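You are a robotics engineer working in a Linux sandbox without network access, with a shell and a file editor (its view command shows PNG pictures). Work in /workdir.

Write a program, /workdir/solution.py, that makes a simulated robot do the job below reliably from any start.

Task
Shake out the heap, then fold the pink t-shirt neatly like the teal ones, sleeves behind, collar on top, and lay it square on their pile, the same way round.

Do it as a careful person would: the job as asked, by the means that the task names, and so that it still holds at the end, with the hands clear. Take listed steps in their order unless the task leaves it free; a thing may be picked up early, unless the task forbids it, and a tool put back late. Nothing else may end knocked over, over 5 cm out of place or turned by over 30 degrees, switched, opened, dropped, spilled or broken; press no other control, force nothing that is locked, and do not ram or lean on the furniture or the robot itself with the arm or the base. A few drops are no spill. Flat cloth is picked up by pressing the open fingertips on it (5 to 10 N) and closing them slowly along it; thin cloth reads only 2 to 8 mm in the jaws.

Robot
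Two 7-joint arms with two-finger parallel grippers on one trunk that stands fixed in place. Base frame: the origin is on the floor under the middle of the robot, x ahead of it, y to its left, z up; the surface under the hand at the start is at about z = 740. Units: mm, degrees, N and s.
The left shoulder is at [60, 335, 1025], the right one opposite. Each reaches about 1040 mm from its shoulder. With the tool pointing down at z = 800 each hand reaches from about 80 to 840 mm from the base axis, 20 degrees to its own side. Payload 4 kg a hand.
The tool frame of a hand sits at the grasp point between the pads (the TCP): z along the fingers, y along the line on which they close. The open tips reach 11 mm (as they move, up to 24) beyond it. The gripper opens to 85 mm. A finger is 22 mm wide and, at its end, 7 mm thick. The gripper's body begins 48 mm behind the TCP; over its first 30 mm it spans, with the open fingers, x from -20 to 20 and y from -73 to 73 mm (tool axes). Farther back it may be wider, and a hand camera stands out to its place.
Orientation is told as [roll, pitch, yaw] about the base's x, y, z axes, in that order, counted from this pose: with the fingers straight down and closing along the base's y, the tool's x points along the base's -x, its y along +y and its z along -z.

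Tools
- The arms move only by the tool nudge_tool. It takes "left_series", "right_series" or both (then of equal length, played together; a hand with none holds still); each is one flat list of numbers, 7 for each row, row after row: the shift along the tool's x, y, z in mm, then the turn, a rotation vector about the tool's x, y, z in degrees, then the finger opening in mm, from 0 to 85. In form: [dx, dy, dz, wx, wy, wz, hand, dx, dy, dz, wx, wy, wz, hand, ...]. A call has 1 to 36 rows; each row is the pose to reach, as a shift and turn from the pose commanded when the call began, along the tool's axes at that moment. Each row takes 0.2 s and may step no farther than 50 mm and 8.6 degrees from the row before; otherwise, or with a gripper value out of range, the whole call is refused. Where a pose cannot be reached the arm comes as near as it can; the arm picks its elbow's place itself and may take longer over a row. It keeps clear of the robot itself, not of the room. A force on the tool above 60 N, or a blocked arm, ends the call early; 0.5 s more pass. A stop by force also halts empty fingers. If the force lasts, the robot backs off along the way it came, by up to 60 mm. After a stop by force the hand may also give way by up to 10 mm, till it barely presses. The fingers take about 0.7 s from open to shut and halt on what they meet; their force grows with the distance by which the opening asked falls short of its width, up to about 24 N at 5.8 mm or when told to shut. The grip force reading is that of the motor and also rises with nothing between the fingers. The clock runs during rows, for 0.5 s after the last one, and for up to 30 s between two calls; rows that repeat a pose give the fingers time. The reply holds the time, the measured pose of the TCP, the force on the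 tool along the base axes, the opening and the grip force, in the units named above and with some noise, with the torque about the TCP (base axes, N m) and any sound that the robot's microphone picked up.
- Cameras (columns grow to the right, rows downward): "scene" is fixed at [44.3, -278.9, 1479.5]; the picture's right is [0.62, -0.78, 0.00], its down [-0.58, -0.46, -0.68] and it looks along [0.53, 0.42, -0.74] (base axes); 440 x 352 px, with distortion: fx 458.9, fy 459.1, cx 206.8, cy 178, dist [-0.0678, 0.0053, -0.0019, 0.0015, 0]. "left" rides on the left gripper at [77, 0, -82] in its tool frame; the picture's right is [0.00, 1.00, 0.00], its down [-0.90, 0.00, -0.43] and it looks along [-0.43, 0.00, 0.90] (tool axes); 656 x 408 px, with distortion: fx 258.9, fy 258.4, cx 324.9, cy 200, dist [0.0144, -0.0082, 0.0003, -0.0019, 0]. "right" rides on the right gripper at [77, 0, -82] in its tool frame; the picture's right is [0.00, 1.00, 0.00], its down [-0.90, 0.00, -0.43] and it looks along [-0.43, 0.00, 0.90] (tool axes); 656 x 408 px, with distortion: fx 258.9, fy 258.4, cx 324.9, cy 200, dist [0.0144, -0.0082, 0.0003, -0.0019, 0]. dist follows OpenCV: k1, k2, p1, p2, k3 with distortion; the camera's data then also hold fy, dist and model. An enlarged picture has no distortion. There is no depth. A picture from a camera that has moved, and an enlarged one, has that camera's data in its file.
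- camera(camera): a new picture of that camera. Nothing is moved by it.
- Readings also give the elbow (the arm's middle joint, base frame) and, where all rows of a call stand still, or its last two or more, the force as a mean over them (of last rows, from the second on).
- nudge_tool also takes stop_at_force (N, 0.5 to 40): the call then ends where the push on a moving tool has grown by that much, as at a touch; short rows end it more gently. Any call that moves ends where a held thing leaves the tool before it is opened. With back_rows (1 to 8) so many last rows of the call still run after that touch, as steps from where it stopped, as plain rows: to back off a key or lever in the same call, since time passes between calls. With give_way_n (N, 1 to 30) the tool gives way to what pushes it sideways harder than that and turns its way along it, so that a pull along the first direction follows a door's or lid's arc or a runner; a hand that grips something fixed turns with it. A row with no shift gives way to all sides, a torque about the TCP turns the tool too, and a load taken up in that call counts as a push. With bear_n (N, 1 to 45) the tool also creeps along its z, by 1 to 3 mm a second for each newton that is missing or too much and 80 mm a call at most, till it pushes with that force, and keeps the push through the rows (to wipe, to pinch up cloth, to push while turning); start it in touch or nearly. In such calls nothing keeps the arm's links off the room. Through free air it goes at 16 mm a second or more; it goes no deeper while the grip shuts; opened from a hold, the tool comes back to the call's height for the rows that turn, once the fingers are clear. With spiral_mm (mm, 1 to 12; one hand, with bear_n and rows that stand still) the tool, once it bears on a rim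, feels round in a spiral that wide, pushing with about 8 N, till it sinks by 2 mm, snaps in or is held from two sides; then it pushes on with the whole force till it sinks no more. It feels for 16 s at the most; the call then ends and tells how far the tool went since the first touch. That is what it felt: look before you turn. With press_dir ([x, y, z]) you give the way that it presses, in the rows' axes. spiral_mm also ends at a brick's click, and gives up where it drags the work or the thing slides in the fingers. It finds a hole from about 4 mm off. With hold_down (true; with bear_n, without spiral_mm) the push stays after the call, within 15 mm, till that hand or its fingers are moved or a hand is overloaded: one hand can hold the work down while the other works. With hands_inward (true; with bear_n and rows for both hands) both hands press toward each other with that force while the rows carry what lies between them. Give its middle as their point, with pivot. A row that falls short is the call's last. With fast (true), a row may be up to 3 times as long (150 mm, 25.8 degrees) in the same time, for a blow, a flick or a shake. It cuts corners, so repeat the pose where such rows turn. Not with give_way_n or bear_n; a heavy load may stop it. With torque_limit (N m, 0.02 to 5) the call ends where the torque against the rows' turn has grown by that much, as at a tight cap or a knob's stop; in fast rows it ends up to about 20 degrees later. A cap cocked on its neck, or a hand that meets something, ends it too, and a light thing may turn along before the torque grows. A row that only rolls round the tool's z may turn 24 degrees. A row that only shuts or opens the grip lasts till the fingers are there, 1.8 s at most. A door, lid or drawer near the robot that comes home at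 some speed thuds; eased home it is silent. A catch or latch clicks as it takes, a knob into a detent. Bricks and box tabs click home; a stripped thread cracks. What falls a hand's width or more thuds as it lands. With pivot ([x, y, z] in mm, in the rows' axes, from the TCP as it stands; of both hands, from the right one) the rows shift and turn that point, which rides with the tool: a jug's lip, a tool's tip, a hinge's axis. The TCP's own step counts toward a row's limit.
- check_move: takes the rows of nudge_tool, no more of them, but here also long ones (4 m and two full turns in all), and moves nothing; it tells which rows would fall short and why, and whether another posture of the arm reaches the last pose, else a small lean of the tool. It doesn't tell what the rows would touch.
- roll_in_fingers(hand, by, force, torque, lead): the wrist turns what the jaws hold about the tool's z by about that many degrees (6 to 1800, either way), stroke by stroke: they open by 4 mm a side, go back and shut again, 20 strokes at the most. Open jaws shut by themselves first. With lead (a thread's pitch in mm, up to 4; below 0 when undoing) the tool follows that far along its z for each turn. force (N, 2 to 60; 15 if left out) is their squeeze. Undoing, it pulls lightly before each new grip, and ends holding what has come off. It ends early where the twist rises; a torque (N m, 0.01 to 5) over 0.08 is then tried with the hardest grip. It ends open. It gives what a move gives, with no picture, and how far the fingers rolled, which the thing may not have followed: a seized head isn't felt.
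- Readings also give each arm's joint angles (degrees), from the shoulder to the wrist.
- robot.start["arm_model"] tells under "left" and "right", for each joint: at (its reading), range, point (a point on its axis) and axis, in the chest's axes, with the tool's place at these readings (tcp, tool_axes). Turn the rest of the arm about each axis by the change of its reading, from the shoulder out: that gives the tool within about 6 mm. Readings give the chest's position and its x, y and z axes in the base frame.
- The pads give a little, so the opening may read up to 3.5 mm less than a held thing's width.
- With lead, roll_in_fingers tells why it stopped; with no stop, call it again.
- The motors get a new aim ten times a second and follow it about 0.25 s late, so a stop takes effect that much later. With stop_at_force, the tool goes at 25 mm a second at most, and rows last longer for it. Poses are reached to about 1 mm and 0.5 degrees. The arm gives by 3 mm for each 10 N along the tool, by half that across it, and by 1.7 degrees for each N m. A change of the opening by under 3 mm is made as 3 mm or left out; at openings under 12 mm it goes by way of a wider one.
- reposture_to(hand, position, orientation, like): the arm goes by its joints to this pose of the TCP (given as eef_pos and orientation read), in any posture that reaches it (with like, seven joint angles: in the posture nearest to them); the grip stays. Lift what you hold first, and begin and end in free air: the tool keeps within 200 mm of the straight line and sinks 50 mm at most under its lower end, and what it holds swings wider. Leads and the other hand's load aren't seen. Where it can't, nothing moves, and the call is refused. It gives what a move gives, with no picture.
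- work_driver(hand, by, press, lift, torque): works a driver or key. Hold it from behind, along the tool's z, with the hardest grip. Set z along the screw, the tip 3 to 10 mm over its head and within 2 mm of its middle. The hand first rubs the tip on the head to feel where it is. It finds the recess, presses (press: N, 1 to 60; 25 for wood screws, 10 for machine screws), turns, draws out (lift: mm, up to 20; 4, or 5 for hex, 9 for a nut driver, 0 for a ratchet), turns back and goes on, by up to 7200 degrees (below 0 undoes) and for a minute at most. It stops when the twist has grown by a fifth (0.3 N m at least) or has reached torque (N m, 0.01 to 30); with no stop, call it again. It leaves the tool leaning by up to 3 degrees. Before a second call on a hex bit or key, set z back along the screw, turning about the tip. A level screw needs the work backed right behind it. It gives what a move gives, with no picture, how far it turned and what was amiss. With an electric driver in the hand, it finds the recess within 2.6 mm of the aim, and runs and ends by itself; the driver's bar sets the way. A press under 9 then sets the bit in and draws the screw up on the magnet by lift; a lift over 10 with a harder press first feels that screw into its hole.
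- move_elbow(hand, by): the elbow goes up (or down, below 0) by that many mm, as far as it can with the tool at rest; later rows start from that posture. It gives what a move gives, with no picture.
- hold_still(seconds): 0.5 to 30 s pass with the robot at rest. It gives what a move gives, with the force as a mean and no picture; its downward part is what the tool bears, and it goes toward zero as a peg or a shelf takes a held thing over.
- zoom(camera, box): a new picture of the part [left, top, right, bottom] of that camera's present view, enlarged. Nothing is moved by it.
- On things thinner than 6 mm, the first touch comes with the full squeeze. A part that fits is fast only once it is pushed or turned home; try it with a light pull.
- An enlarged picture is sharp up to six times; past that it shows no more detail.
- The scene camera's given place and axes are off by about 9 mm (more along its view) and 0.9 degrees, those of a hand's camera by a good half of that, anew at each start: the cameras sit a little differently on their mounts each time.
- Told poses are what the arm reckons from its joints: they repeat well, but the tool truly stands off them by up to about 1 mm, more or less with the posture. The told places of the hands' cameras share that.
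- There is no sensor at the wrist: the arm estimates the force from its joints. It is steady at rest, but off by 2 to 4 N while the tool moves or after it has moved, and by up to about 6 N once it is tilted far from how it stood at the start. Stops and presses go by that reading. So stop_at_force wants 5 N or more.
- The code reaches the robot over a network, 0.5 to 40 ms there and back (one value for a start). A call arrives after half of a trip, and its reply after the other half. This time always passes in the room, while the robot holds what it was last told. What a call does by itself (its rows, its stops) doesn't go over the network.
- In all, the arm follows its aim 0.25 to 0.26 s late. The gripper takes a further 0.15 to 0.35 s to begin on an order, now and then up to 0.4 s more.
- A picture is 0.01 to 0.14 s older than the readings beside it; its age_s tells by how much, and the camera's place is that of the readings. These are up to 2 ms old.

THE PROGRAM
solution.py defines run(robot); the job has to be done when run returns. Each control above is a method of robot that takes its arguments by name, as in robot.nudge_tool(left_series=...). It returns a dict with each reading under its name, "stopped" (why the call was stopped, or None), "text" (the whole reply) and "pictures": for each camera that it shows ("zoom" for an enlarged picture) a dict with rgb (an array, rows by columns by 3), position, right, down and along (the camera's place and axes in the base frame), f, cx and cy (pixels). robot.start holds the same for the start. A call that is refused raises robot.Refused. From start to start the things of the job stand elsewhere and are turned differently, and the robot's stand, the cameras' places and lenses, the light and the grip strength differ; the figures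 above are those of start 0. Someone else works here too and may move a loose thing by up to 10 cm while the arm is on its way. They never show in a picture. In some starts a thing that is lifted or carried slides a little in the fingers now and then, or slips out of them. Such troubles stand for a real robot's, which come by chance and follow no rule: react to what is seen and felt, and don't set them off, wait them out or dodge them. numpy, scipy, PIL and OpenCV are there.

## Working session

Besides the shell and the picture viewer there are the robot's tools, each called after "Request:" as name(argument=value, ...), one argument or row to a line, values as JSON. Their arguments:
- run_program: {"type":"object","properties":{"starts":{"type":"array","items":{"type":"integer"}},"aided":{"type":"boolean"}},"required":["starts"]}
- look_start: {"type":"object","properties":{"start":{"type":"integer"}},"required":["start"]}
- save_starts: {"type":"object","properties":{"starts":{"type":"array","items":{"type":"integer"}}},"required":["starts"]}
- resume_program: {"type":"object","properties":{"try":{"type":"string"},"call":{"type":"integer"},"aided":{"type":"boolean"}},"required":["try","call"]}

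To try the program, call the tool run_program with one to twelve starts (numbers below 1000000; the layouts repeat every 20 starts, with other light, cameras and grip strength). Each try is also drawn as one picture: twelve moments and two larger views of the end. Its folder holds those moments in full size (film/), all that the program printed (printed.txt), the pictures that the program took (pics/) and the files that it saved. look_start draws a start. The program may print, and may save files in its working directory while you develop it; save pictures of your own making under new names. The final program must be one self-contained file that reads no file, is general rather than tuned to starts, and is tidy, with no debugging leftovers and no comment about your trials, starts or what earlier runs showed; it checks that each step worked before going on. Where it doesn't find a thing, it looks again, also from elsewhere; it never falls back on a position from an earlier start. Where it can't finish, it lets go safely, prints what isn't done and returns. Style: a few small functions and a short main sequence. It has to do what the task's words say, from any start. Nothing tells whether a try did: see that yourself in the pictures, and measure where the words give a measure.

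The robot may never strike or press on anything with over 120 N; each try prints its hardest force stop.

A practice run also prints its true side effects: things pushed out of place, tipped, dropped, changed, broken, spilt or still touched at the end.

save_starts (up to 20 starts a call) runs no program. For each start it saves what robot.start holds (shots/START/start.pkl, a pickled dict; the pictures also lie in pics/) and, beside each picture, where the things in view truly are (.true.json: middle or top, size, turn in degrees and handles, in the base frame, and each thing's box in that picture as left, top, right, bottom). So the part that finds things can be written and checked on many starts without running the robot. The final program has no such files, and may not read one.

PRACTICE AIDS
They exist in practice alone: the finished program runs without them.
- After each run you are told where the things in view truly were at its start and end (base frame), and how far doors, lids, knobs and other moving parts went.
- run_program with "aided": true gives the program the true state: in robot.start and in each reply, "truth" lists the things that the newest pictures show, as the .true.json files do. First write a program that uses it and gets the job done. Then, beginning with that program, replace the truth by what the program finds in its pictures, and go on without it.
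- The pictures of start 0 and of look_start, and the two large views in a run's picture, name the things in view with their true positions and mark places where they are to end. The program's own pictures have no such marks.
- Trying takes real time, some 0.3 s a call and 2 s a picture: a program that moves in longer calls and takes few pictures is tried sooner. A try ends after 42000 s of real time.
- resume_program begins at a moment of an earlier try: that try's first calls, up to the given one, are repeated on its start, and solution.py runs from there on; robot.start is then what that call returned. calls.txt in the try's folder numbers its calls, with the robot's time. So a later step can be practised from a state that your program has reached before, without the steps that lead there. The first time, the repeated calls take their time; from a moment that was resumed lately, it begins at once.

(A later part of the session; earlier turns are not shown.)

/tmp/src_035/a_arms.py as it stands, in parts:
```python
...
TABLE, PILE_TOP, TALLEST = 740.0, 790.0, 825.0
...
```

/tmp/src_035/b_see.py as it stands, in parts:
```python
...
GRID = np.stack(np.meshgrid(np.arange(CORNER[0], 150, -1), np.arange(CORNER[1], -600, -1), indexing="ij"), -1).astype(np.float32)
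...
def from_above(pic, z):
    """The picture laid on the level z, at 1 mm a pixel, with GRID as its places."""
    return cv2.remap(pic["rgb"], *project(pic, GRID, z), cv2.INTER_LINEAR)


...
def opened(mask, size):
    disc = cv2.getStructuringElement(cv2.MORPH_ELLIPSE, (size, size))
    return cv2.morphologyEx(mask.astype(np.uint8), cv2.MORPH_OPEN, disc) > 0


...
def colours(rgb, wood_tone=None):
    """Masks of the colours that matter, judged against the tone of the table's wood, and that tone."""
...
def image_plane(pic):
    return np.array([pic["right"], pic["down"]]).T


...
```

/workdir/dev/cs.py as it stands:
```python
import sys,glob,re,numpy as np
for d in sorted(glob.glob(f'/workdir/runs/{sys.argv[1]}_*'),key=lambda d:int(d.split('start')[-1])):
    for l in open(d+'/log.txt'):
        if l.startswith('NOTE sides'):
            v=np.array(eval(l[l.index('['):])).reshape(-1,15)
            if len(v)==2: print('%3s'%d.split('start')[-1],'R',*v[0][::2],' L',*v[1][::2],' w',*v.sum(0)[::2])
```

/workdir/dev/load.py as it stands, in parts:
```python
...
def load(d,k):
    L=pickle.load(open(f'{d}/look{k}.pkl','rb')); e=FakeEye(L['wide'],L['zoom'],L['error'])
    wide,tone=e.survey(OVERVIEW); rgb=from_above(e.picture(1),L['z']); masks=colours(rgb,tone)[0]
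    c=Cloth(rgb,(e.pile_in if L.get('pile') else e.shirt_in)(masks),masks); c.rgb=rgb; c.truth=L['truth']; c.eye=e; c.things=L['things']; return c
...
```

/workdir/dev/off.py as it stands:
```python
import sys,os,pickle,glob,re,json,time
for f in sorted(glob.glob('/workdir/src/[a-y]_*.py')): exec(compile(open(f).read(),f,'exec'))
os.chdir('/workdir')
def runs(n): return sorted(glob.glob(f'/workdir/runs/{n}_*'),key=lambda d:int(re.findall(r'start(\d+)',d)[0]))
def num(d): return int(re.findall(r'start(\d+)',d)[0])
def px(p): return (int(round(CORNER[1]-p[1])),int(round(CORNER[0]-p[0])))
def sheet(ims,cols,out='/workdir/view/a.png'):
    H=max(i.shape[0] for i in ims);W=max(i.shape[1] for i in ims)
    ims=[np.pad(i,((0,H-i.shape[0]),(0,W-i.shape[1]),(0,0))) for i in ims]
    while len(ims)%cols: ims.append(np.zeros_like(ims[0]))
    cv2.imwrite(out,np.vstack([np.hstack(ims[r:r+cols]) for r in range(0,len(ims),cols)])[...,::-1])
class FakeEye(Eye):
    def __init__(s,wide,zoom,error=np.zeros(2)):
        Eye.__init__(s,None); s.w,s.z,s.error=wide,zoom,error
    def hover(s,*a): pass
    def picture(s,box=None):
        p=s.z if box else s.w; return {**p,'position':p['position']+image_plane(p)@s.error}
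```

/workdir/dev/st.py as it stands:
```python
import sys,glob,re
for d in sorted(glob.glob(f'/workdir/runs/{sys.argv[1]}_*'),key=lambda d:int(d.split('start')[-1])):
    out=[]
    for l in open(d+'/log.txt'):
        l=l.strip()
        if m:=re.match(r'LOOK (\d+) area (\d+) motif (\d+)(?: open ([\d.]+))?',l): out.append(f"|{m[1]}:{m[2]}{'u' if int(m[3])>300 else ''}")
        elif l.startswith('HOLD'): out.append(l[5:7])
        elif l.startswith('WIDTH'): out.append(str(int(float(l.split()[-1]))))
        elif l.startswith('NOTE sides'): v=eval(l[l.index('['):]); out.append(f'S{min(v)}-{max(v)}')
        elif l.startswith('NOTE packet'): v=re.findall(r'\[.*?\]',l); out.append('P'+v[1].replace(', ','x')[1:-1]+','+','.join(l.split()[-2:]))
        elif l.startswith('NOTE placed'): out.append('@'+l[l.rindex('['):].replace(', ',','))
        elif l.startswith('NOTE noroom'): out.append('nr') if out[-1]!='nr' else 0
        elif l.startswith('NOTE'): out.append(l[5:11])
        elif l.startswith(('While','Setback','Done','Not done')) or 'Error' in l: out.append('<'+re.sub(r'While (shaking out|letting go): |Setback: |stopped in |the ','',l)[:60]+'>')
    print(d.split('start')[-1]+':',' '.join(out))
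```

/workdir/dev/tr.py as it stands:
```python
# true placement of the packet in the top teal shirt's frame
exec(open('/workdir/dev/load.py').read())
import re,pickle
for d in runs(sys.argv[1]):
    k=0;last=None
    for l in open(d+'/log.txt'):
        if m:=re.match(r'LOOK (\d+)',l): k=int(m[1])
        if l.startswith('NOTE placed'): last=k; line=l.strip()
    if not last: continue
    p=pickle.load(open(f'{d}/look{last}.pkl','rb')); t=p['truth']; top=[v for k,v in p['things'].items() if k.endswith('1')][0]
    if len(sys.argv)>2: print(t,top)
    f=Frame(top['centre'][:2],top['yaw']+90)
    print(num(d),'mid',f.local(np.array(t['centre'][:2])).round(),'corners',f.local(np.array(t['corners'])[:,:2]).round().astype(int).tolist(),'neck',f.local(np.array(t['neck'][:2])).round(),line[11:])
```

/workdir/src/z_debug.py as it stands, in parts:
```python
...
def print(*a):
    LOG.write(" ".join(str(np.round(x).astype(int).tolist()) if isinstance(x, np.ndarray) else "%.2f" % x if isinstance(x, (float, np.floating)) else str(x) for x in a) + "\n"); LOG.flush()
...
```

```bash
cd /workdir && python3 dev/st.py 035 && python3 dev/tr.py 035 && python3 dev/cs.py 035
```

```text
40: |1:37 |2:29 on |3:53 sh 289 |4:89 ti 260 |5:93u he 295 |6:123 tu 288 |7:86 he 295 |8:129u sh 214 <row 2 (right hand): arm was blocked (upper arm on something > <row 1 (right hand): arm was blocked; commanded pose is now m> |9:127 sh 308 |10:138 sh 318 |11:142 sh 318 |12:143 sh 318 |13:145 |14:111 S82-89 <arms are in each other's way> |15:111 on |16:49 ti 473 |17:81 sh 220 |18:128u tu 286 |19:88 he 295 |20:144u sh 219 |21:119 sh 268 |22:135 brL    |23:138 sh 318 |24:146 |25:110 S85-88 <arms are in each other's way> |26:110 on |27:63 ti 447 |28:70 sh 220 |29:94 he 295 |30:127u sh 219 |31:128 sh 298 |32:136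 sh 318 |33:141 sh 318 |34:143 sh 318 |35:143 enough
41: |1:37 |2:29 on |3:51 ti 470 |4:72 nr on |5:57 he 295 |6:108u he 295 |7:135u sh 219 |8:129 sh 328 |9:139 sh 338 |10:144 sh 338 |11:146 |12:109 S79-88 |13:73 S81-91 |14:37 |15:38u P228x176,2.54,0.96 |16:39u P226x184,5.85,0.95 @[-1,-2] 0.50 5.81 4.73 False <Done: shirt lies folded on pile.>
42: |1:37 |2:29 on |3:52 he 295 |4:125u sh 210 |5:127 sh 246 |6:132 sh 328 |7:121 he 298 |8:142u sh 226 |9:127 sh 308 |10:146 sh 338 |11:150 |12:116 S92-97 |13:76 S84-95 |14:38 |15:38u P222x180,4.34,0.96 |16:41u P225x191,5.40,0.96 @[4,-4] -3.50 11.66 11.99 False <Done: shirt lies folded on pile.>
49: |1:38 |2:30 on |3:51u ti 470 |4:62u he 266 |5:95 nr sh 219 |6:124u <jaws closed on nothing> |7:122u tu 219 |8:72 he 260 |9:137u sh 219 |10:137 sh 290 |11:147 sh 338 |12:151 |13:115 S82-97 |14:76 S73-101 |15:39 |16:40u P227x186,3.38,0.97 |17:41u P225x197,9.42,0.93 @[-2,-11] -2.00 17.31 18.60 False <row 9 (right hand): arm was blocked (upper arm on something > <row 2 (right hand): arm was blocked (upper arm on something > |18:41u on |19:45 he 295 |20:73 he 306 |21:80u ti 405 |22:116 he 295 |23:90u he 275 |24:115u sh 222 |25:115 brC    |26:124 sh 300 |27:141 sh 338 |28:146 |29:113 S88-96 |30:78 S88-96 |31:39 |32:39u P223x187,5.79,0.95 |33:41u P225x198,11.63,0.93 @[1,-9] -2.50 17.27 20.58 False <row 10 (right hand): arm was blocked (upper arm on something> <row 2 (right hand): arm was blocked (upper arm on something > |34:43u on |35:50 on |36:53 ti 470 |37:104 sh 315 |38:149 sh 348 |39:149 sh 338 |40:149 sh 358 |41:152 |42:117 S88-104 |43:77 S83-103 |44:39 |45:39u P221x187,2.95,0.96 |46:41u P222x198,10.80,0.94 @[5,-7] -4.00 17.30 20.10 False <row 11 (right hand): arm was blocked (upper arm on something> <row 3 (right hand): arm was blocked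 (upper arm on something > |47:45u on |48:69u sh 217 |49:117 enough
50: |1:38 |2:29 on |3:53u ti 438 |4:76u he 199 |5:90u ti 220 |6:80 he 271 |7:136u sh 219 |8:129 sh 298 |9:138 sh 318 |10:144 sh 338 |11:147 <shirt slipped from a hand> |12:136 on |13:53 he 295 |14:91u he 267 |15:139 tu 279 |16:79 he 295 |17:136u sh 219 |18:130 sh 298 |19:137 brL    |20:149 |21:112 S87-91 |22:74 S81-96 |23:37 |24:39u P225x183,7.17,0.95 |25:39u P222x179,2.55,0.98 @[0,-3] 0.00 9.14 2.54 False <Done: shirt lies folded on pile.>
51: |1:37 |2:30 on |3:54u sh 309 |4:95u he 225 <shirt slipped from a hand> |5:96u he 265 |6:100u he 276 |7:97u ti 371 |8:115 he 295 |9:126u sh 219 |10:127 sh 288 |11:139 sh 348 |12:141 sh 358 |13:146 |14:113 S86-94 |15:74 S84-94 |16:37 |17:38u P224x180,4.40,0.95 |18:39u P221x184,4.33,0.96 @[0,-3] -1.50 8.18 5.93 False <Done: shirt lies folded on pile.>
52: |1:39 |2:30 on |3:56 sh 290 |4:90 he 187 |5:84u he 210 |6:97u sh 218 |7:93 ti 245 |8:120u sh 219 |9:130 sh 298 |10:142 sh 328 |11:145 |12:109 S78-89 |13:78 S75-109 |14:38 |15:41u P228x201,4.07,0.91 |16:43u P222x205,3.33,0.95 @[-3,-5] 2.00 14.61 11.34 False <Done: shirt lies folded on pile.>
53: |1:38 |2:30 on |3:53u ti 470 |4:79u ti 368 |5:136 he 295 |6:133u sh 220 |7:116 brC    |8:118 sh 226 |9:121 sh 246 |10:117 he 278 |11:131u sh 220 |12:114 sh 241 |13:124 brR    |14:112 he 295 |15:138u <jaws closed on nothing> |16:136u <jaws closed on nothing> |17:136u he 295 |18:141u sh 219 |19:137 sh 338 |20:149 |21:113 S87-94 |22:79 S82-109 |23:38 |24:42u P230x193,6.02,0.96 |25:44u P230x208,8.84,0.93 @[1,1] 2.00 12.50 12.86 False <Done: shirt lies folded on pile.>
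54: |1:39 |2:30 on |3:54u ti 447 |4:81u ti 339 |5:106 ti 337 |6:121 sh 202 |7:125u tu 298 |8:90 he 295 |9:144u <jaws closed on nothing> |10:142u <jaws closed on nothing> |11:142u he 298 |12:151u sh 219 |13:119 sh 300 |14:144 sh 308 |15:145 sh 308 |16:147 sh 359 |17:148 |18:112 S83-97 <While folding: jaws closed on nothing> |19:112 S83-94 <While folding: jaws closed on nothing> |20:113 S85-95 |21:78 S82-101 |22:39 |23:42u P234x195,3.70,0.93 |24:42u P235x198,7.12,0.92 @[1,-1] -0.50 4.11 8.21 False <Done: shirt lies folded on pile.>
55: |1:36 |2:28 on |3:55 sh 276 |4:92 he 267 |5:106u he 295 |6:106u ti 431 |7:117 he 295 |8:138u sh 219 |9:121 sh 261 |10:130 sh 338 |11:140 sh 358 |12:144 |13:108 S80-84 |14:71 S82-91 |15:36 |16:37u P225x173,1.67,0.97 |17:38u P224x186,8.82,0.93 @[2,1] 1.00 3.89 7.97 False <Done: shirt lies folded on pile.>
56: |1:38 |2:29 on |3:57 ti 448 |4:67 ti 314 |5:111 he 256 |6:128u sh 219 |7:118 sh 241 |8:123 sh 328 |9:141 sh 358 |10:144 |11:112 S87-94 |12:78 S90-96 |13:38 |14:40u P227x186,1.83,0.97 |15:40u P225x195,9.05,0.93 @[2,-5] -3.00 12.71 13.45 False <Done: shirt lies folded on pile.>
57: |1:37 |2:29 on |3:50 ti 435 |4:78u ti 320 |5:122 he 295 |6:130u sh 219 |7:121 sh 268 |8:128 sh 281 |9:133 sh 338 |10:140 sh 359 |11:143 |12:114 S92-97 |13:76 S85-96 |14:37 |15:39u P229x186,12.87,0.93 <shirt is not folded neatly> |16:40u <jaws closed on nothing> |17:40u on |18:39 he 295 |19:117u tu 264 |20:77 he 260 |21:125u sh 219 |22:132 sh 278 |23:141 brL    |24:148 |25:112 S87-92 |26:74 S83-92 |27:37 |28:37u P218x179,3.51,0.96 |29:39u P221x195,10.10,0.92 @[4,-5] -2.50 12.58 12.82 False <Done: shirt lies folded on pile.>
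41 mid [-9.  2.] corners [[-110, 83], [-109, -86], [102, -90], [98, 93]] neck [105.   3.]  [417, 259] 6.00 [-1, -2] 0.50 5.81 4.73 False
42 mid [-4. -1.] corners [[-104, -86], [104, -100], [99, 78], [-103, 88]] neck [109.  -6.]  [460, 344] -5.50 [4, -4] -3.50 11.66 11.99 False
49 mid [-4. -3.] corners [[-107, -86], [87, -113], [91, 90], [-91, 90]] neck [107. -18.]  [447, 329] -31.00 [5, -7] -4.00 17.30 20.10 False
50 mid [-8.  2.] corners [[-104, -89], [97, -85], [102, 88], [-105, 85]] neck [105.   2.]  [431, 280] -9.00 [0, -3] 0.00 9.14 2.54 False
51 mid [-7.  1.] corners [[-106, -85], [98, -89], [103, 75], [-103, 88]] neck [103.  -9.]  [494, 286] -4.50 [0, -3] -1.50 8.18 5.93 False
52 mid [-10.   2.] corners [[-103, 95], [-108, -85], [105, -93], [96, 84]] neck [102.  -5.]  [483, 265] 12.00 [-3, -5] 2.00 14.61 11.34 False
53 mid [-6.  5.] corners [[-111, -80], [102, -97], [90, 111], [-109, 96]] neck [107.  10.]  [403, 340] -10.50 [1, 1] 2.00 12.50 12.86 False
54 mid [-11.  10.] corners [[-107, 99], [-113, -73], [103, -76], [97, 90]] neck [104.   4.]  [420, 352] 0.00 [1, -1] -0.50 4.11 8.21 False
55 mid [-8.  5.] corners [[-108, -80], [104, -86], [102, 96], [-108, 85]] neck [107.   3.]  [456, 295] -33.50 [2, 1] 1.00 3.89 7.97 False
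56 mid [-4. -0.] corners [[-104, -87], [97, -107], [102, 80], [-99, 94]] neck [103.  -7.]  [411, 374] -3.50 [2, -5] -3.00 12.71 13.45 False
57 mid [-4. -5.] corners [[-106, -88], [81, -104], [110, 73], [-100, 84]] neck [103. -11.]  [474, 362] -18.50 [4, -5] -2.50 12.58 12.82 False
 41 R 88 90 90 87 84 84 81 83  L 87 89 90 88 86 85 87 88  w 175 179 180 175 170 169 168 171
 42 R 86 89 93 94 95 95 94 92  L 91 90 89 87 85 84 86 87  w 177 179 182 181 180 179 180 179
 49 R 83 79 88 91 93 93 92 90  L 101 99 94 90 87 85 87 88  w 184 178 182 181 180 178 179 178
 49 R 89 91 91 91 89 89 88 89  L 91 94 96 94 94 93 94 94  w 180 185 187 185 183 182 182 183
 49 R 100 102 100 96 94 91 88 84  L 84 84 85 86 86 88 90 92  w 184 186 185 182 180 179 178 176
 50 R 84 87 89 88 90 90 91 88  L 96 95 93 89 85 82 81 83  w 180 182 182 177 175 172 172 171
 51 R 86 90 93 94 91 88 87 84  L 89 87 87 86 85 85 87 87  w 175 177 180 180 176 173 174 171
 52 R 86 82 82 81 80 76 75 75  L 109 109 105 102 99 98 99 100  w 195 191 187 183 179 174 174 175
 53 R 82 82 84 84 87 87 89 90  L 109 106 104 100 96 92 93 90  w 191 188 188 184 183 179 182 180
 54 R 97 95 91 87 83 83 82 83  L 101 101 99 96 96 92 94 94  w 198 196 190 183 179 175 176 177
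 55 R 82 82 82 82 83 84 84 85  L 90 91 90 87 86 84 86 86  w 172 173 172 169 169 168 170 171
 56 R 91 92 91 91 91 92 94 96  L 95 95 96 95 94 91 92 90  w 186 187 187 186 185 183 186 186
 57 R 90 92 94 95 96 94 95 94  L 86 85 85 85 86 85 86 86  w 176 177 179 180 182 179 181 180
 57 R 90 91 91 90 90 91 90 88  L 88 88 88 87 86 83 83 83  w 178 179 179 177 176 174 173 171
```

```bash
cd /workdir && grep -n -B14 -A8 "each other's way" runs/035_start40/log.txt | cut -c1-260 | head -80; echo ......; grep -n -B8 -A8 "blocked" runs/035_start40/log.txt | cut -c1-330 | head -60
```

```text
246-  #226 rep t571+3.0 real6  r[470, -291, 1040] w22.1 F[0, 2, -1] e-324 q7=-5
247-  #227 rep t575+4.0 real6  l[470, 430, 1040] w22.4 F[-1, -1, -1] e365 q7=13
248-  #228 rep t580+4.2 real7  l[377, -11, 1245] w22.4 F[1, 2, -2] e250 q7=-55
249-  #229 nud t581+1.7 real2  l[377, -11, 1245] w85.1 F[1, 2, -2] e250 q7=-55
250-LOOK 14 area 111 motif 0 open 0.74 [[694, 185, 753], [714, -7, 760], [398, 35, 754], [352, 214, 758], [299, -28, 743]] [[345, 205], [306, -96], [728, -62], [694, 185]] 766.00
251-NOTE sides 0.03 [88, 89, 89, 88, 88, 88, 88, 88, 88, 88, 88, 87, 87, 86, 82]
252-SCOOP right [646, 156] 97 [-173, 18] left [369, 160] 97 [67, -24]
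253-  #232 rep t587+5.4 real7  l[470, 430, 1040] w85.1 F[0, 0, 0] e360 q7=14
254-  #233 rep t590+3.3 real6  r[637, 176, 929] w22.1 F[0, 0, 0] e-71 q7=-40
255-  #234 reposture_to REFUSED it found no way there; nothing moved
256-  #234 nud t591+0.8 real1  r[635, 115, 958] w22.1 F[-2, 1, -2] e-112 q7=-37
257-  #235 rep t594+2.8 real5  r[470, -290, 1040] w22.1 F[0, 1, -1] e-324 q7=-4
258-  #236 rep t597+3.4 real7  l[346, 160, 930] w85.1 F[0, 0, -1] e230 q7=47
259-  #237 reposture_to REFUSED it found no way there; nothing moved
260:Setback: the arms are in each other's way
261-  #237 nud t599+1.8 real3  l[346, 160, 930] w29.4 F[-1, 1, -1] e230 q7=47 r[470, -290, 1040] w30.1 F[0, 1, -1] e-324 q7=-5
262-  #238 nud t600+0.7 real1  l[346, 160, 960] w29.4 F[-1, 0, -2] e241 q7=48
263-  #239 rep t603+3.4 real7  l[470, 430, 1040] w29.4 F[0, -1, -1] e361 q7=14
264-  #240 rep t607+4.3 real7  l[359, 0, 1245] w29.4 F[2, 1, -1] e265 q7=-56
265-  #241 nud t609+1.9 real2  l[359, 0, 1245] w85.1 F[1, 1, -1] e267 q7=-57
266-LOOK 15 area 111 motif 0 open 0.74 [[694, 185, 753], [714, -7, 760], [398, 35, 754], [352, 214, 758], [299, -28, 743]] [[345, 205], [306, -96], [728, -62], [694, 185]] 766.00
267-SCOOP left [681, 163] 52 [142, 0]
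268-  #244 rep t615+6.1 real10  l[695, 181, 930] w85.1 F[-1, -1, 0] e259 q7=24
--
441-  #402 rep t1028+2.4 real4  r[471, -290, 1040] w22.4 F[0, 0, -1] e-323 q7=-5
442-  #403 rep t1032+4.5 real9  l[470, 430, 1040] w22.1 F[0, 1, -1] e363 q7=13
443-  #404 rep t1036+4.1 real8  l[381, -1, 1245] w22.1 F[1, 2, -1] e257 q7=-54
444-  #405 nud t1038+1.6 real3  l[381, 0, 1245] w85.1 F[2, 2, -1] e257 q7=-54
445-LOOK 25 area 110 motif 0 open 0.74 [[693, 203, 750], [716, 28, 755], [389, 43, 750], [357, 213, 759], [303, -25, 742]] [[352, 218], [318, -104], [733, -33], [693, 203]] 769.00
446-NOTE sides 0.02 [86, 88, 88, 88, 88, 88, 88, 88, 87, 87, 86, 86, 85, 86, 85]
447-SCOOP right [644, 175] 99 [-170, 24] left [372, 163] 99 [70, -24]
448-  #408 rep t1043+5.1 real9  l[471, 430, 1040] w85.1 F[-1, -1, 0] e362 q7=13
449-  #409 rep t1046+3.1 real6  r[632, 194, 929] w22.4 F[-1, 2, 0] e-62 q7=-42
450-  #410 reposture_to REFUSED it found no way there; nothing moved
451-  #410 nud t1048+1.6 real3  r[632, 122, 960] w22.4 F[-1, 1, -1] e-114 q7=-39
452-  #411 rep t1051+3.2 real6  r[470, -290, 1040] w22.4 F[0, 1, 0] e-325 q7=-5
453-  #412 rep t1054+3.5 real6  l[350, 162, 929] w85.1 F[0, 2, -2] e228 q7=47
454-  #413 reposture_to REFUSED it found no way there; nothing moved
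455:Setback: the arms are in each other's way
456-  #413 nud t1056+1.9 real4  l[350, 162, 929] w30.4 F[0, 2, -1] e228 q7=47 r[470, -290, 1040] w30.4 F[0, 1, 0] e-326 q7=-5
457-  #414 nud t1057+0.7 real1  l[350, 162, 960] w30.4 F[-2, 1, -3] e243 q7=49
458-  #415 rep t1060+3.4 real7  l[470, 430, 1040] w30.4 F[-1, -2, -2] e361 q7=14
459-  #416 rep t1065+4.3 real8  l[359, -1, 1246] w30.4 F[0, 2, -2] e265 q7=-57
460-  #417 nud t1066+1.7 real3  l[360, 0, 1245] w84.8 F[0, 1, -1] e265 q7=-57
461-LOOK 26 area 110 motif 0 open 0.74 [[693, 203, 750], [716, 28, 755], [389, 43, 750], [357, 213, 759], [303, -25, 742]] [[352, 218], [318, -104], [733, -33], [693, 203]] 769.00
462-SCOOP right [713, -20] -31 [-121, 12]
463-  #420 rep t1072+5.3 real8  l[470, 430, 1040] w84.8 F[-1, -1, 0] e359 q7=14
......
133-  #125 nud t320+3.1 real74  l[650, -76, 768] w2.9 F[1, -2, 5] e84 q7=108 r[452, -132, 768] w3.5 F[-1, -1, 9] e-96 q7=-75
134-HOLD shoulders
135-  #126 nud t325+4.3 real135  l[520, 80, 1200] w2.6 F[3, 0, -4] e349 q7=8 r[520, -120, 1200] w3.5 F[-2, 1, -2] e-316 q7=8
136-  #127 nud t330+5.1 real125  l[520, 82, 1200] w2.6 F[2, 2, -1] e349 q7=9 r[520, -122, 1200] w3.5 F[0, 1, -1] e-325 q7=5
137-WIDTH x 214.16
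138-  #128 nud t332+2.6 real68  l[797, 172, 1196] w2.6 F[3, 1, -3] e256 q7=39 r[842, -38, 1195] w3.5 F[-1, 2, -1] e-307 q7=31
139-  #129 nud t337+4.4 real132  l[338, 75, 774] w2.6 F[0, -1, 2] e253 q7=39 r[382, -134, 774] w3.5 F[0, 1, 1] e-390 q7=18
140-  #130 nud t338+1.8 real43  l[304, 68, 864] w23.7 F[1, 0, -1] e294 q7=36 r[348, -142, 864] w24.3 F[0, 2, -1] e-437 q7=26
141:  #131 nud t340+1.6 real5 STOP stopped in row 2 (right hand): the arm was blocked (upper arm on something outside); the commanded pose is now r[347, -153, 878] w24.3 F[1, 2, -1] e-444 q7=32
142:While shaking out: stopped in row 2 (right hand): the arm was blocked (upper arm on something outside); the commanded pose is now the measured one
143-  #132 nud t342+1.6 real2  l[304, 67, 863] w29.4 F[2, 1, -1] e293 q7=36 r[347, -153, 878] w30.4 F[1, 2, -1] e-444 q7=32
144:  #133 nud t342+0.8 real2 STOP stopped in row 1 (right hand): the arm was blocked; the commanded pose is now the measured one r[345, -161, 887] w30.4 F[0, 2, -1] e-451 q7=35
145:While letting go: stopped in row 1 (right hand): the arm was blocked; the commanded pose is now the measured one
146-  #134 nud t344+1.1 real2  l[304, 66, 863] w29.4 F[1, 0, -2] e293 q7=36 r[345, -161, 887] w30.4 F[0, 2, -1] e-451 q7=35
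147-  #135 rep t345+1.8 real4  l[304, 68, 930] w29.4 F[2, 0, -2] e301 q7=46
148-  #136 rep t349+3.8 real7  r[345, -161, 929] w30.4 F[1, 1, -1] e-318 q7=84
149-  #137 nud t350+0.7 real1  r[345, -237, 960] w30.4 F[0, 2, -1] e-333 q7=97
150-  #138 nud t351+0.8 real1  l[305, 143, 960] w29.4 F[1, 0, 0] e338 q7=60
151-  #139 rep t354+3.1 real4  l[470, 430, 1040] w29.4 F[0, 0, -1] e362 q7=14
152-  #140 rep t360+5.8 real10  r[470, -290, 1039] w30.4 F[0, 1, -1] e-322 q7=-4
153-  #141 rep t364+4.3 real7  l[359, -1, 1245] w29.4 F[1, 1, -1] e266 q7=-57
```

```bash
cd /workdir && grep -n -B10 -A10 "blocked" runs/035_start49/log.txt | cut -c1-330 | head -50; grep -c blocked runs/03[0-5]_*/log.txt | grep -v ":0"
```

```text
275-NOTE packet [435, 324] -33.50 [225, 197] [231, 192] 9.42 0.93
276-NOTE placed [443, 332] -31.50 [-2, -11] -2.00 17.31 18.60 False
277-SCOOP left [408, 411] 146 [236, -8] right [344, 314] 146 [-124, 36]
278-  #258 rep t677+2.9 real4  l[470, 430, 1040] w85.3 F[2, -1, 2] e361 q7=14
279-  #259 rep t680+2.6 real4  l[379, 433, 930] w85.3 F[3, 0, 0] e379 q7=-21
280-  #260 rep t684+4.6 real9  r[310, 329, 931] w35.1 F[0, 0, 1] e-64 q7=-49
281-  #261 nud t686+1.3 real2  l[379, 433, 918] w70.5 F[2, 0, 1] e382 q7=-21 r[311, 328, 918] w69.9 F[0, -1, 2] e-59 q7=-50
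282-  #262 nud t688+2.7 real66  l[407, 415, 822] w8.1 F[0, 1, 4] e413 q7=-21 r[335, 305, 823] w7.3 F[-1, 2, 4] e-19 q7=-58
283-  #263 nud t691+2.9 real87  l[499, 356, 1073] w8.1 F[0, 0, 0] e350 q7=-47 r[426, 244, 1073] w7.3 F[0, 2, 2] e-195 q7=-17
284-  #264 nud t695+3.4 real258  l[685, 89, 1035] w8.1 F[2, 0, 0] e223 q7=-113 r[705, -42, 1035] w6.8 F[-3, 2, 2] e-358 q7=75
285:  #265 nud t698+3.1 real309 STOP stopped in row 9 (right hand): the arm was blocked (upper arm on something outside); the commanded pose is now l[549, 70, 885] w8.1 F[2, 0, 0] e209 q7=-113 r[562, -48, 885] w6.8 F[-2, 0, 1] e-442 q7=74
286:Setback: stopped in row 9 (right hand): the arm was blocked (upper arm on something outside); the commanded pose is now the measured one
287-  #266 nud t699+1.5 real140  l[550, 70, 881] w8.1 F[2, 0, 0] e208 q7=-113 r[562, -48, 880] w6.8 F[-1, 1, 2] e-442 q7=74
288-  #267 nud t701+1.5 real66  l[550, 70, 881] w30.0 F[2, 0, 0] e208 q7=-113 r[562, -48, 880] w30.0 F[-1, 1, 2] e-442 q7=74
289:  #268 nud t702+1.7 real12 STOP stopped in row 2 (right hand): the arm was blocked (upper arm on something outside); the commanded pose is now r[558, -61, 891] w30.0 F[0, 1, 2] e-440 q7=80
290:While letting go: stopped in row 2 (right hand): the arm was blocked (upper arm on something outside); the commanded pose is now the measured one
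291-  #269 nud t704+1.1 real2  l[549, 69, 881] w30.0 F[2, 1, 0] e208 q7=-113 r[558, -61, 891] w30.0 F[0, 1, 2] e-440 q7=80
292-  #270 rep t705+1.1 real2  l[549, 71, 930] w29.7 F[2, -2, 0] e233 q7=-118
293-  #271 rep t708+3.7 real6  r[558, -60, 929] w30.0 F[-2, 1, 2] e-297 q7=110
294-  #272 nud t709+1.0 real2  r[558, -186, 960] w30.0 F[-1, 1, 2] e-354 q7=119
295-  #273 nud t711+1.6 real3  l[549, 195, 960] w30.0 F[1, -1, 0] e391 q7=-70
296-  #274 rep t716+5.0 real9  l[470, 430, 1040] w30.0 F[2, 0, 0] e364 q7=13
297-  #275 rep t723+7.0 real11  r[470, -290, 1040] w30.0 F[0, 1, 1] e-326 q7=-5
298-  #276 rep t727+4.2 real8  l[359, 0, 1245] w30.0 F[1, 1, 1] e266 q7=-57
299-  #277 nud t729+1.8 real3  l[359, 0, 1245] w85.3 F[1, 1, 1] e266 q7=-57
300-LOOK 18 area 41 motif 2230 open 0.28 [[633, 52, 751], [651, -1, 745], [616, 60, 762], [598, 72, 750], [674, 30, 742]] [[450, 94], [477, -71], [669, -77], [658, 122]] 781.00
--
558-NOTE packet [440, 322] -33.50 [225, 198] [231, 192] 11.63 0.93
559-NOTE placed [444, 330] -31.00 [1, -9] -2.50 17.27 20.58 False
560-SCOOP left [413, 409] 146 [236, -8] right [349, 312] 146 [-124, 36]
561-  #518 rep t1353+2.9 real4  l[470, 430, 1040] w85.3 F[2, -2, 1] e363 q7=14
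562-  #519 rep t1356+2.6 real5  l[384, 430, 930] w85.3 F[2, -1, 1] e381 q7=-22
563-  #520 rep t1360+4.6 real8  r[316, 326, 930] w35.1 F[0, 0, 2] e-63 q7=-48
564-  #521 nud t1362+1.3 real2  l[384, 430, 918] w70.5 F[2, 0, 2] e385 q7=-22 r[315, 326, 918] w70.5 F[0, 1, 2] e-60 q7=-49
565-  #522 nud t1364+2.7 real55  l[413, 413, 822] w8.1 F[1, 0, 4] e412 q7=-21 r[340, 302, 823] w7.3 F[-2, 0, 4] e-20 q7=-56
566-  #523 nud t1367+2.9 real61  l[505, 352, 1072] w7.6 F[1, -1, 1] e347 q7=-47 r[431, 242, 1073] w7.3 F[0, 1, 3] e-198 q7=-17
567-  #524 nud t1371+3.5 real61  l[683, 100, 1035] w7.6 F[2, 0, -1] e226 q7=-114 r[708, -31, 1036] w6.8 F[-2, 1, 2] e-354 q7=78
568:  #525 nud t1373+2.6 real46 STOP stopped in row 10 (right hand): the arm was blocked (upper arm on something outside); the commanded pose is no l[519, 69, 865] w7.6 F[2, -2, 0] e204 q7=-115 r[536, -46, 864] w6.8 F[-2, 1, 1] e-453 q7=72
569:Setback: stopped in row 10 (right hand): the arm was blocked (upper arm on something outside); the commanded pose is now the measured one
570-  #526 nud t1375+1.5 real28  l[520, 68, 865] w7.6 F[2, -2, 1] e203 q7=-115 r[535, -46, 864] w6.8 F[-2, 2, 1] e-453 q7=72
571-  #527 nud t1376+1.7 real22  l[520, 68, 865] w29.7 F[2, -2, 1] e203 q7=-115 r[536, -46, 864] w30.0 F[-2, 2, 1] e-451 q7=72
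572:  #528 nud t1377+0.8 real2 STOP stopped in row 2 (right hand): the arm was blocked (upper arm on something outside); the commanded pose is now r[526, -44, 870] w30.0 F[-2, 0, 2] e-453 q7=73
573:While letting go: stopped in row 2 (right hand): the arm was blocked (upper arm on something outside); the commanded pose is now the measured one
574-  #529 nud t1378+1.2 real2  l[520, 68, 865] w29.7 F[2, -1, 1] e203 q7=-115 r[526, -44, 870] w30.0 F[-2, 0, 2] e-453 q7=73
575-  #530 rep t1380+1.2 real2  l[518, 69, 930] w29.7 F[2, 0, 1] e234 q7=-122
576-  #531 rep t1384+4.2 real8  r[525, -43, 929] w30.0 F[-2, 1, 1] e-287 q7=112
577-  #532 nud t1385+1.1 real2  r[525, -178, 960] w30.0 F[-2, 1, 1] e-347 q7=121
578-  #533 nud t1387+2.1 real4  l[518, 202, 960] w29.7 F[2, 0, 0] e412 q7=-73
579-  #534 rep t1393+5.9 real8  l[470, 430, 1040] w29.7 F[2, 0, 2] e364 q7=13
580-  #535 rep t1400+7.1 real11  r[470, -290, 1040] w30.0 F[1, 1, 1] e-323 q7=-4
runs/035_start40/log.txt:4
runs/035_start49/log.txt:12
```

Request:
save_starts(
  starts=[40,49],
)

```text
shots/40: start.pkl, pics/000_scene.true.json, pics/000_right.true.json, pics/000_left.true.json
shots/49: start.pkl, pics/000_scene.true.json, pics/000_right.true.json, pics/000_left.true.json
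```

View /workdir/runs/035_start49/film.png

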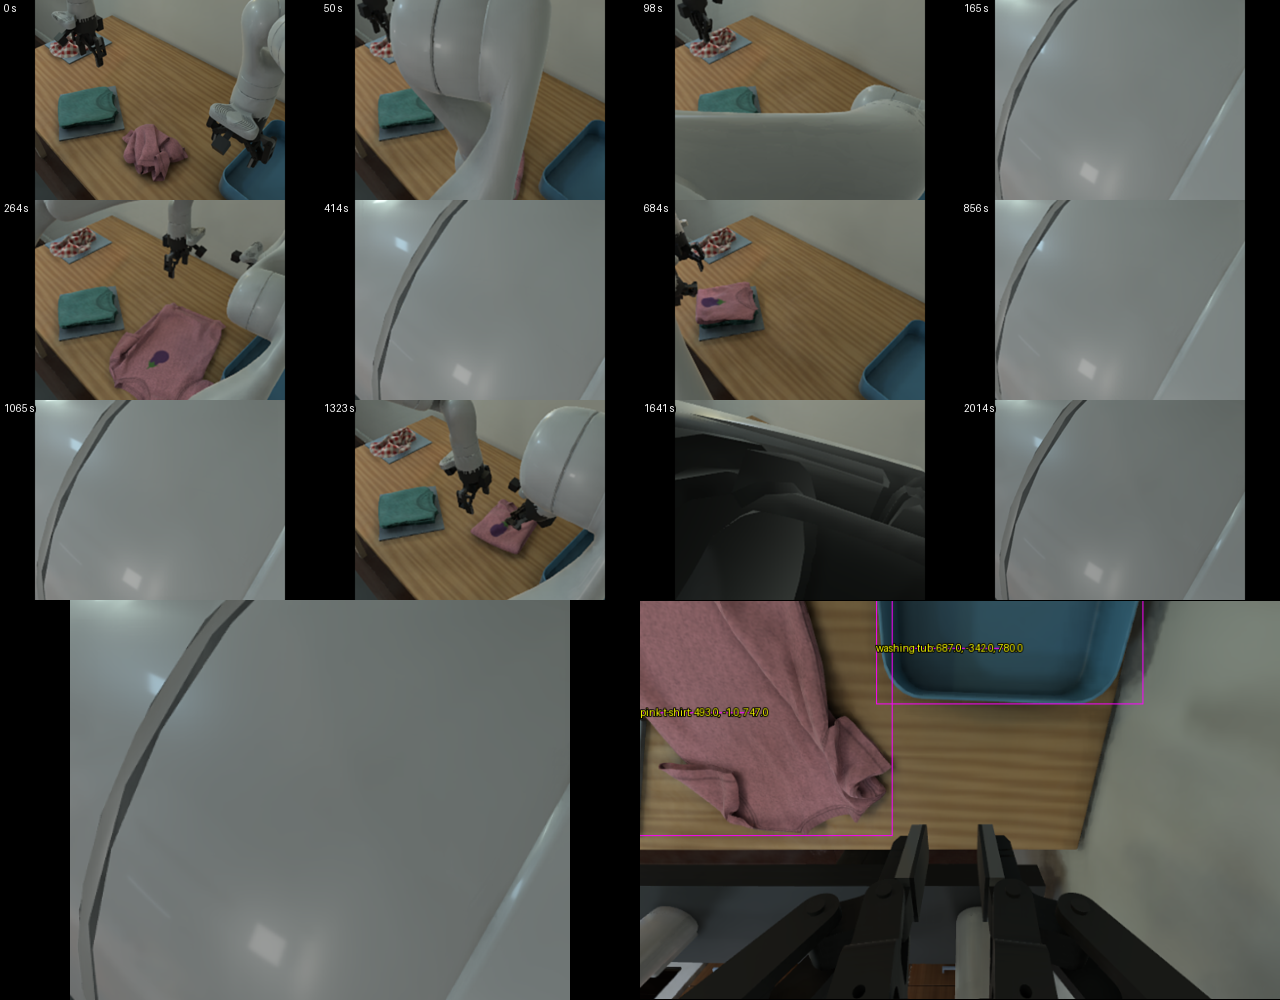

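```bash
cd /workdir && ls shots; ls runs/035_start49 | grep -v look; ls runs/035_start49/pics | head -5; grep -l blocked runs/*/log.txt; sed -n 263,268p runs/035_start49/calls.txt | cut -c1-400
```

```text
0
1
10
11
12
13
14
15
16
17
18
19
2
3
4
40
49
5
6
7
8
9
calls.txt
film
film.png
log.txt
pics
printed.txt
solution.py
000_left.json
000_left.png
000_right.json
000_right.png
000_scene.json
runs/005_start6/log.txt
runs/005_start7/log.txt
runs/005_start9/log.txt
runs/009_start4/log.txt
runs/011_start4/log.txt
runs/017_start1/log.txt
runs/017_start5/log.txt
runs/021_start13/log.txt
runs/024_start13/log.txt
runs/026_start7/log.txt
runs/035_start40/log.txt
runs/035_start49/log.txt
263 691.3 s nudge_tool
264 694.7 s nudge_tool
265 697.8 s nudge_tool
266 699.3 s nudge_tool
267 700.8 s nudge_tool
268 702.5 s nudge_tool
```

```bash
cd /workdir && cat dev/load.py dev/dry.py; cat > dev/el.py <<'E'
# where the right elbow swings out, against the table's right edge
exec(open('/workdir/dev/load.py').read())
import re,pickle
for run in sys.argv[1:]:
  for d in runs(run):
    edge=0
    for k in (2,3,4):
        p=pickle.load(open(f'{d}/look{k}.pkl','rb')); w=p['wide']; w={**w,'position':w['position']+image_plane(w)@p['error']}
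        m,_=colours(from_above(w,TABLE)); edge=min(edge,GRID[opened(m['wood'],41)][:,1].min())
    prev=0;out=[];tag=''
    for l in open(d+'/log.txt'):
        if l.startswith('HOLD'): tag=l[5:7]
        if l.startswith('SCOOP'): tag='sc'
        if l.startswith('NOTE pack'): tag2='P'
        if m:=re.search(r'#(\d+) (\w+) .* r\[(-?\d+), (-?\d+), (-?\d+)\] w([\d.]+) F\[.*?\] e(-?\d+)',l):
            e=int(m[7])
            if e<-385 and e<prev-3: out.append(f"{tag}{m[2][0]}({m[3]},{m[4]},{m[5]}){prev}>{e}")
            prev=e
    print(num(d),int(edge),len(out),' '.join(sorted(out,key=lambda s:int(s.split('>')[1]))[:5]))
E
python3 dev/el.py 034 035
```

```text
exec(open('/workdir/dev/off.py').read())
def load(d,k):
    L=pickle.load(open(f'{d}/look{k}.pkl','rb')); e=FakeEye(L['wide'],L['zoom'],L['error'])
    wide,tone=e.survey(OVERVIEW); rgb=from_above(e.picture(1),L['z']); masks=colours(rgb,tone)[0]
    c=Cloth(rgb,(e.pile_in if L.get('pile') else e.shirt_in)(masks),masks); c.rgb=rgb; c.truth=L['truth']; c.eye=e; c.things=L['things']; return c
def crop(c,im,half=270):
    return window(im,c.centre,half)
def bright(c): return np.clip(c.rgb*(190/np.median(c.rgb[c.mask].max(-1))),0,255).astype(np.uint8)
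def looks(run):
    for d in runs(run):
        for k in range(1,60):
            if os.path.exists(f'{d}/look{k}.pkl'): yield d,k
def cache(run):
    D={}
    for d,k in looks(run):
        c=load(d,k)
        D[run,num(d),k]=dict(rgb=cv2.imencode('.jpg',bright(c),[cv2.IMWRITE_JPEG_QUALITY,97])[1],**{n:np.packbits(getattr(c,n)) for n in ('mask','motif','leaf')},truth=c.truth)
    pickle.dump(D,open(f'/workdir/dev/d{run}.pkl','wb'))
def cached(*rs):
    for r in rs:
        for key,e in pickle.load(open(f'/workdir/dev/d{r}.pkl','rb')).items():
            sh=GRID.shape[:2]; un=lambda b:np.unpackbits(b)[:sh[0]*sh[1]].reshape(sh)>0
            rgb=cv2.imdecode(e['rgb'],1); c=Cloth(rgb,un(e['mask']),dict(purple=un(e['motif']),green=un(e['leaf']))); c.rgb=rgb; c.truth=e['truth']; yield key,c
exec(open('/workdir/dev/load.py').read())
class Dry:
    class Refused(Exception): pass
    def __init__(s,files,verbose=False):
        s.start=pickle.load(open('/workdir/shots/0/start.pkl','rb')); s.r={k:v for k,v in s.start.items() if k!='pictures'}; s.files=list(files); s.L=pickle.load(open(s.files[0],'rb')); s.v=verbose; s.truth=s.L['truth']; s.worst={}
    def reply(s): return {**s.r,'stopped':None,'text':''}
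    def check(s,h,p,R):
        Q=elbow_up(h,p,R); n=norm(from_shoulder(h,p)-WRIST*R[:,2])
        if abs(Q[6])>163 or abs(Q[5])>108 or not 290<n<712: print('   !!',h,p.round(),'n',int(n),np.round(Q).astype(int))
    def set(s,h,p,R):
        s.r[h+'_eef_pos']=list(p); s.r[h+'_orientation']=list(Rot.from_matrix(R@DOWN).as_euler('xyz',degrees=True))
    def reposture_to(s,hand,position,orientation,like):
        R=rot(*orientation[::-1]); s.set(hand,position,R); s.check(hand,np.array(position),R); return s.reply()
    def nudge_tool(s,fast=False,stop_at_force=None,**k):
        for h in HANDS:
            if h+'_series' not in k: continue
            rows=np.array(k[h+'_series']).reshape(-1,7); assert len(rows)<=36
            if stop_at_force: rows=np.array([rows[0]*[.2,.2,.2,0,0,0,1]])
            p0,R0=np.array(s.r[h+'_eef_pos']),rot(*s.r[h+'_orientation'][::-1]); pp,RR=p0,R0
            for r in rows:
                p,R=p0+R0@r[:3],R0@Rot.from_rotvec(r[3:6],degrees=True).as_matrix()
                assert norm(p-pp)<=(150 if fast else 50) and angle_between(R,RR)<=(25.8 if fast else 8.6),(p,pp); pp,RR=p,R; s.check(h,p,R)
            s.set(h,p,R); s.r[h+'_gripper_width']=max(3,rows[-1][6])
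            if s.v: print('  ',h,len(rows),p.round(),np.round(s.r[h+'_orientation']))
        return {**s.reply(),'stopped':'force'} if stop_at_force else s.reply()
    def hold_still(s,**k): return s.reply()
    def camera(s,camera):
        if s.files: s.L=pickle.load(open(s.files.pop(0),'rb'))
        return {'pictures':{'left':s.L['wide']}}
    def zoom(s,camera,box): return {'pictures':{'zoom':s.L['zoom']}}
Eye.calibrate=lambda s:None
def _find(s,pick,spot,z):
    wide,tone=s.survey(spot); rgb=from_above(s.picture([0,0,1,1]),z); masks=colours(rgb,tone)[0]; return Cloth(rgb,pick(masks),masks)
Eye.find=_find
peek=lambda a:None
glance=lambda a:None
20 -514 3 scn(432,-197,960)-388>-426 scn(468,-70,783)-312>-397 scn(485,-196,960)-242>-391
21 -599 9 shn(389,-245,774)-339>-430 tin(373,-383,852)-364>-425 tin(373,-382,842)-359>-419 tin(371,-382,845)-358>-410 scn(457,-336,768)-361>-410
23 -599 6 scn(412,-366,768)-392>-485 tin(335,-385,813)-388>-422 shn(372,-260,774)-345>-418 scn(475,-280,960)-288>-408 scn(425,-379,865)-363>-392
24 -557 1 scn(474,-214,960)-251>-396
25 -511 1 scn(468,-184,961)-238>-406
26 -556 3 tin(385,-362,857)-348>-417 shn(349,-216,864)-395>-407 shn(383,-209,774)-313>-395
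27 -507 5 tin(395,-329,880)-326>-403 tin(396,-327,880)-327>-402 shn(356,-248,960)-393>-399 shn(356,-249,960)-384>-396 shn(356,-165,864)-365>-393
28 -599 5 shn(367,-243,864)-429>-435 shn(399,-231,774)-316>-429 tin(382,-374,809)-367>-425 tin(381,-375,814)-357>-407 shn(400,-232,774)-305>-398
31 -599 2 shn(394,-219,774)-323>-399 scn(503,-280,960)-264>-398
32 -599 6 shn(350,-235,864)-420>-433 tin(417,-380,775)-325>-429 shn(384,-228,774)-331>-420 shn(350,-234,864)-411>-416 shn(383,-227,775)-331>-411
38 -554 0 
39 -599 5 shn(387,-252,774)-344>-442 scn(486,-264,769)-362>-426 shn(389,-255,774)-337>-423 scn(469,-333,768)-364>-408 shn(362,-288,864)-376>-390
40 -509 6 shn(345,-161,887)-444>-451 shn(347,-153,878)-437>-444 shn(348,-142,864)-390>-437 shn(349,-227,960)-379>-392 shn(382,-134,774)-307>-390
41 -599 3 tin(374,-381,858)-361>-413 shn(384,-238,774)-326>-405 scn(482,-280,961)-267>-388
42 -562 4 shn(355,-251,960)-418>-444 shn(354,-168,863)-391>-418 scn(510,-250,961)-256>-399 shn(389,-165,773)-322>-391
49 -518 7 scn(536,-46,864)-354>-453 scn(533,-50,857)-350>-453 scn(562,-48,885)-358>-442 shn(344,-234,960)-395>-402 shn(344,-153,864)-364>-395
50 -599 4 scn(475,-254,961)-266>-406 shn(372,-229,774)-332>-404 tin(346,-342,776)-358>-395 shn(372,-230,774)-326>-395
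51 -599 5 hen(348,-200,959)-348>-477 hen(520,-140,1200)-391>-399 scn(499,-280,960)-260>-398 shn(394,-219,774)-320>-393 hen(520,-128,1200)-58>-391
52 -599 3 shn(383,-227,774)-316>-395 shn(383,-227,774)-317>-389 scn(490,-280,960)-263>-388
53 -568 2 shn(345,-187,864)-370>-393 tin(338,-319,864)-378>-388
54 -572 4 shn(336,-253,960)-421>-445 shn(337,-164,863)-394>-421 shn(371,-161,774)-307>-394 scn(462,-229,960)-257>-393
55 -551 2 shn(343,-204,864)-384>-391 scn(481,-257,960)-259>-391
56 -564 1 scn(473,-222,960)-257>-419
57 -559 2 scn(490,-201,960)-239>-409 scn(467,-218,960)-255>-396
```

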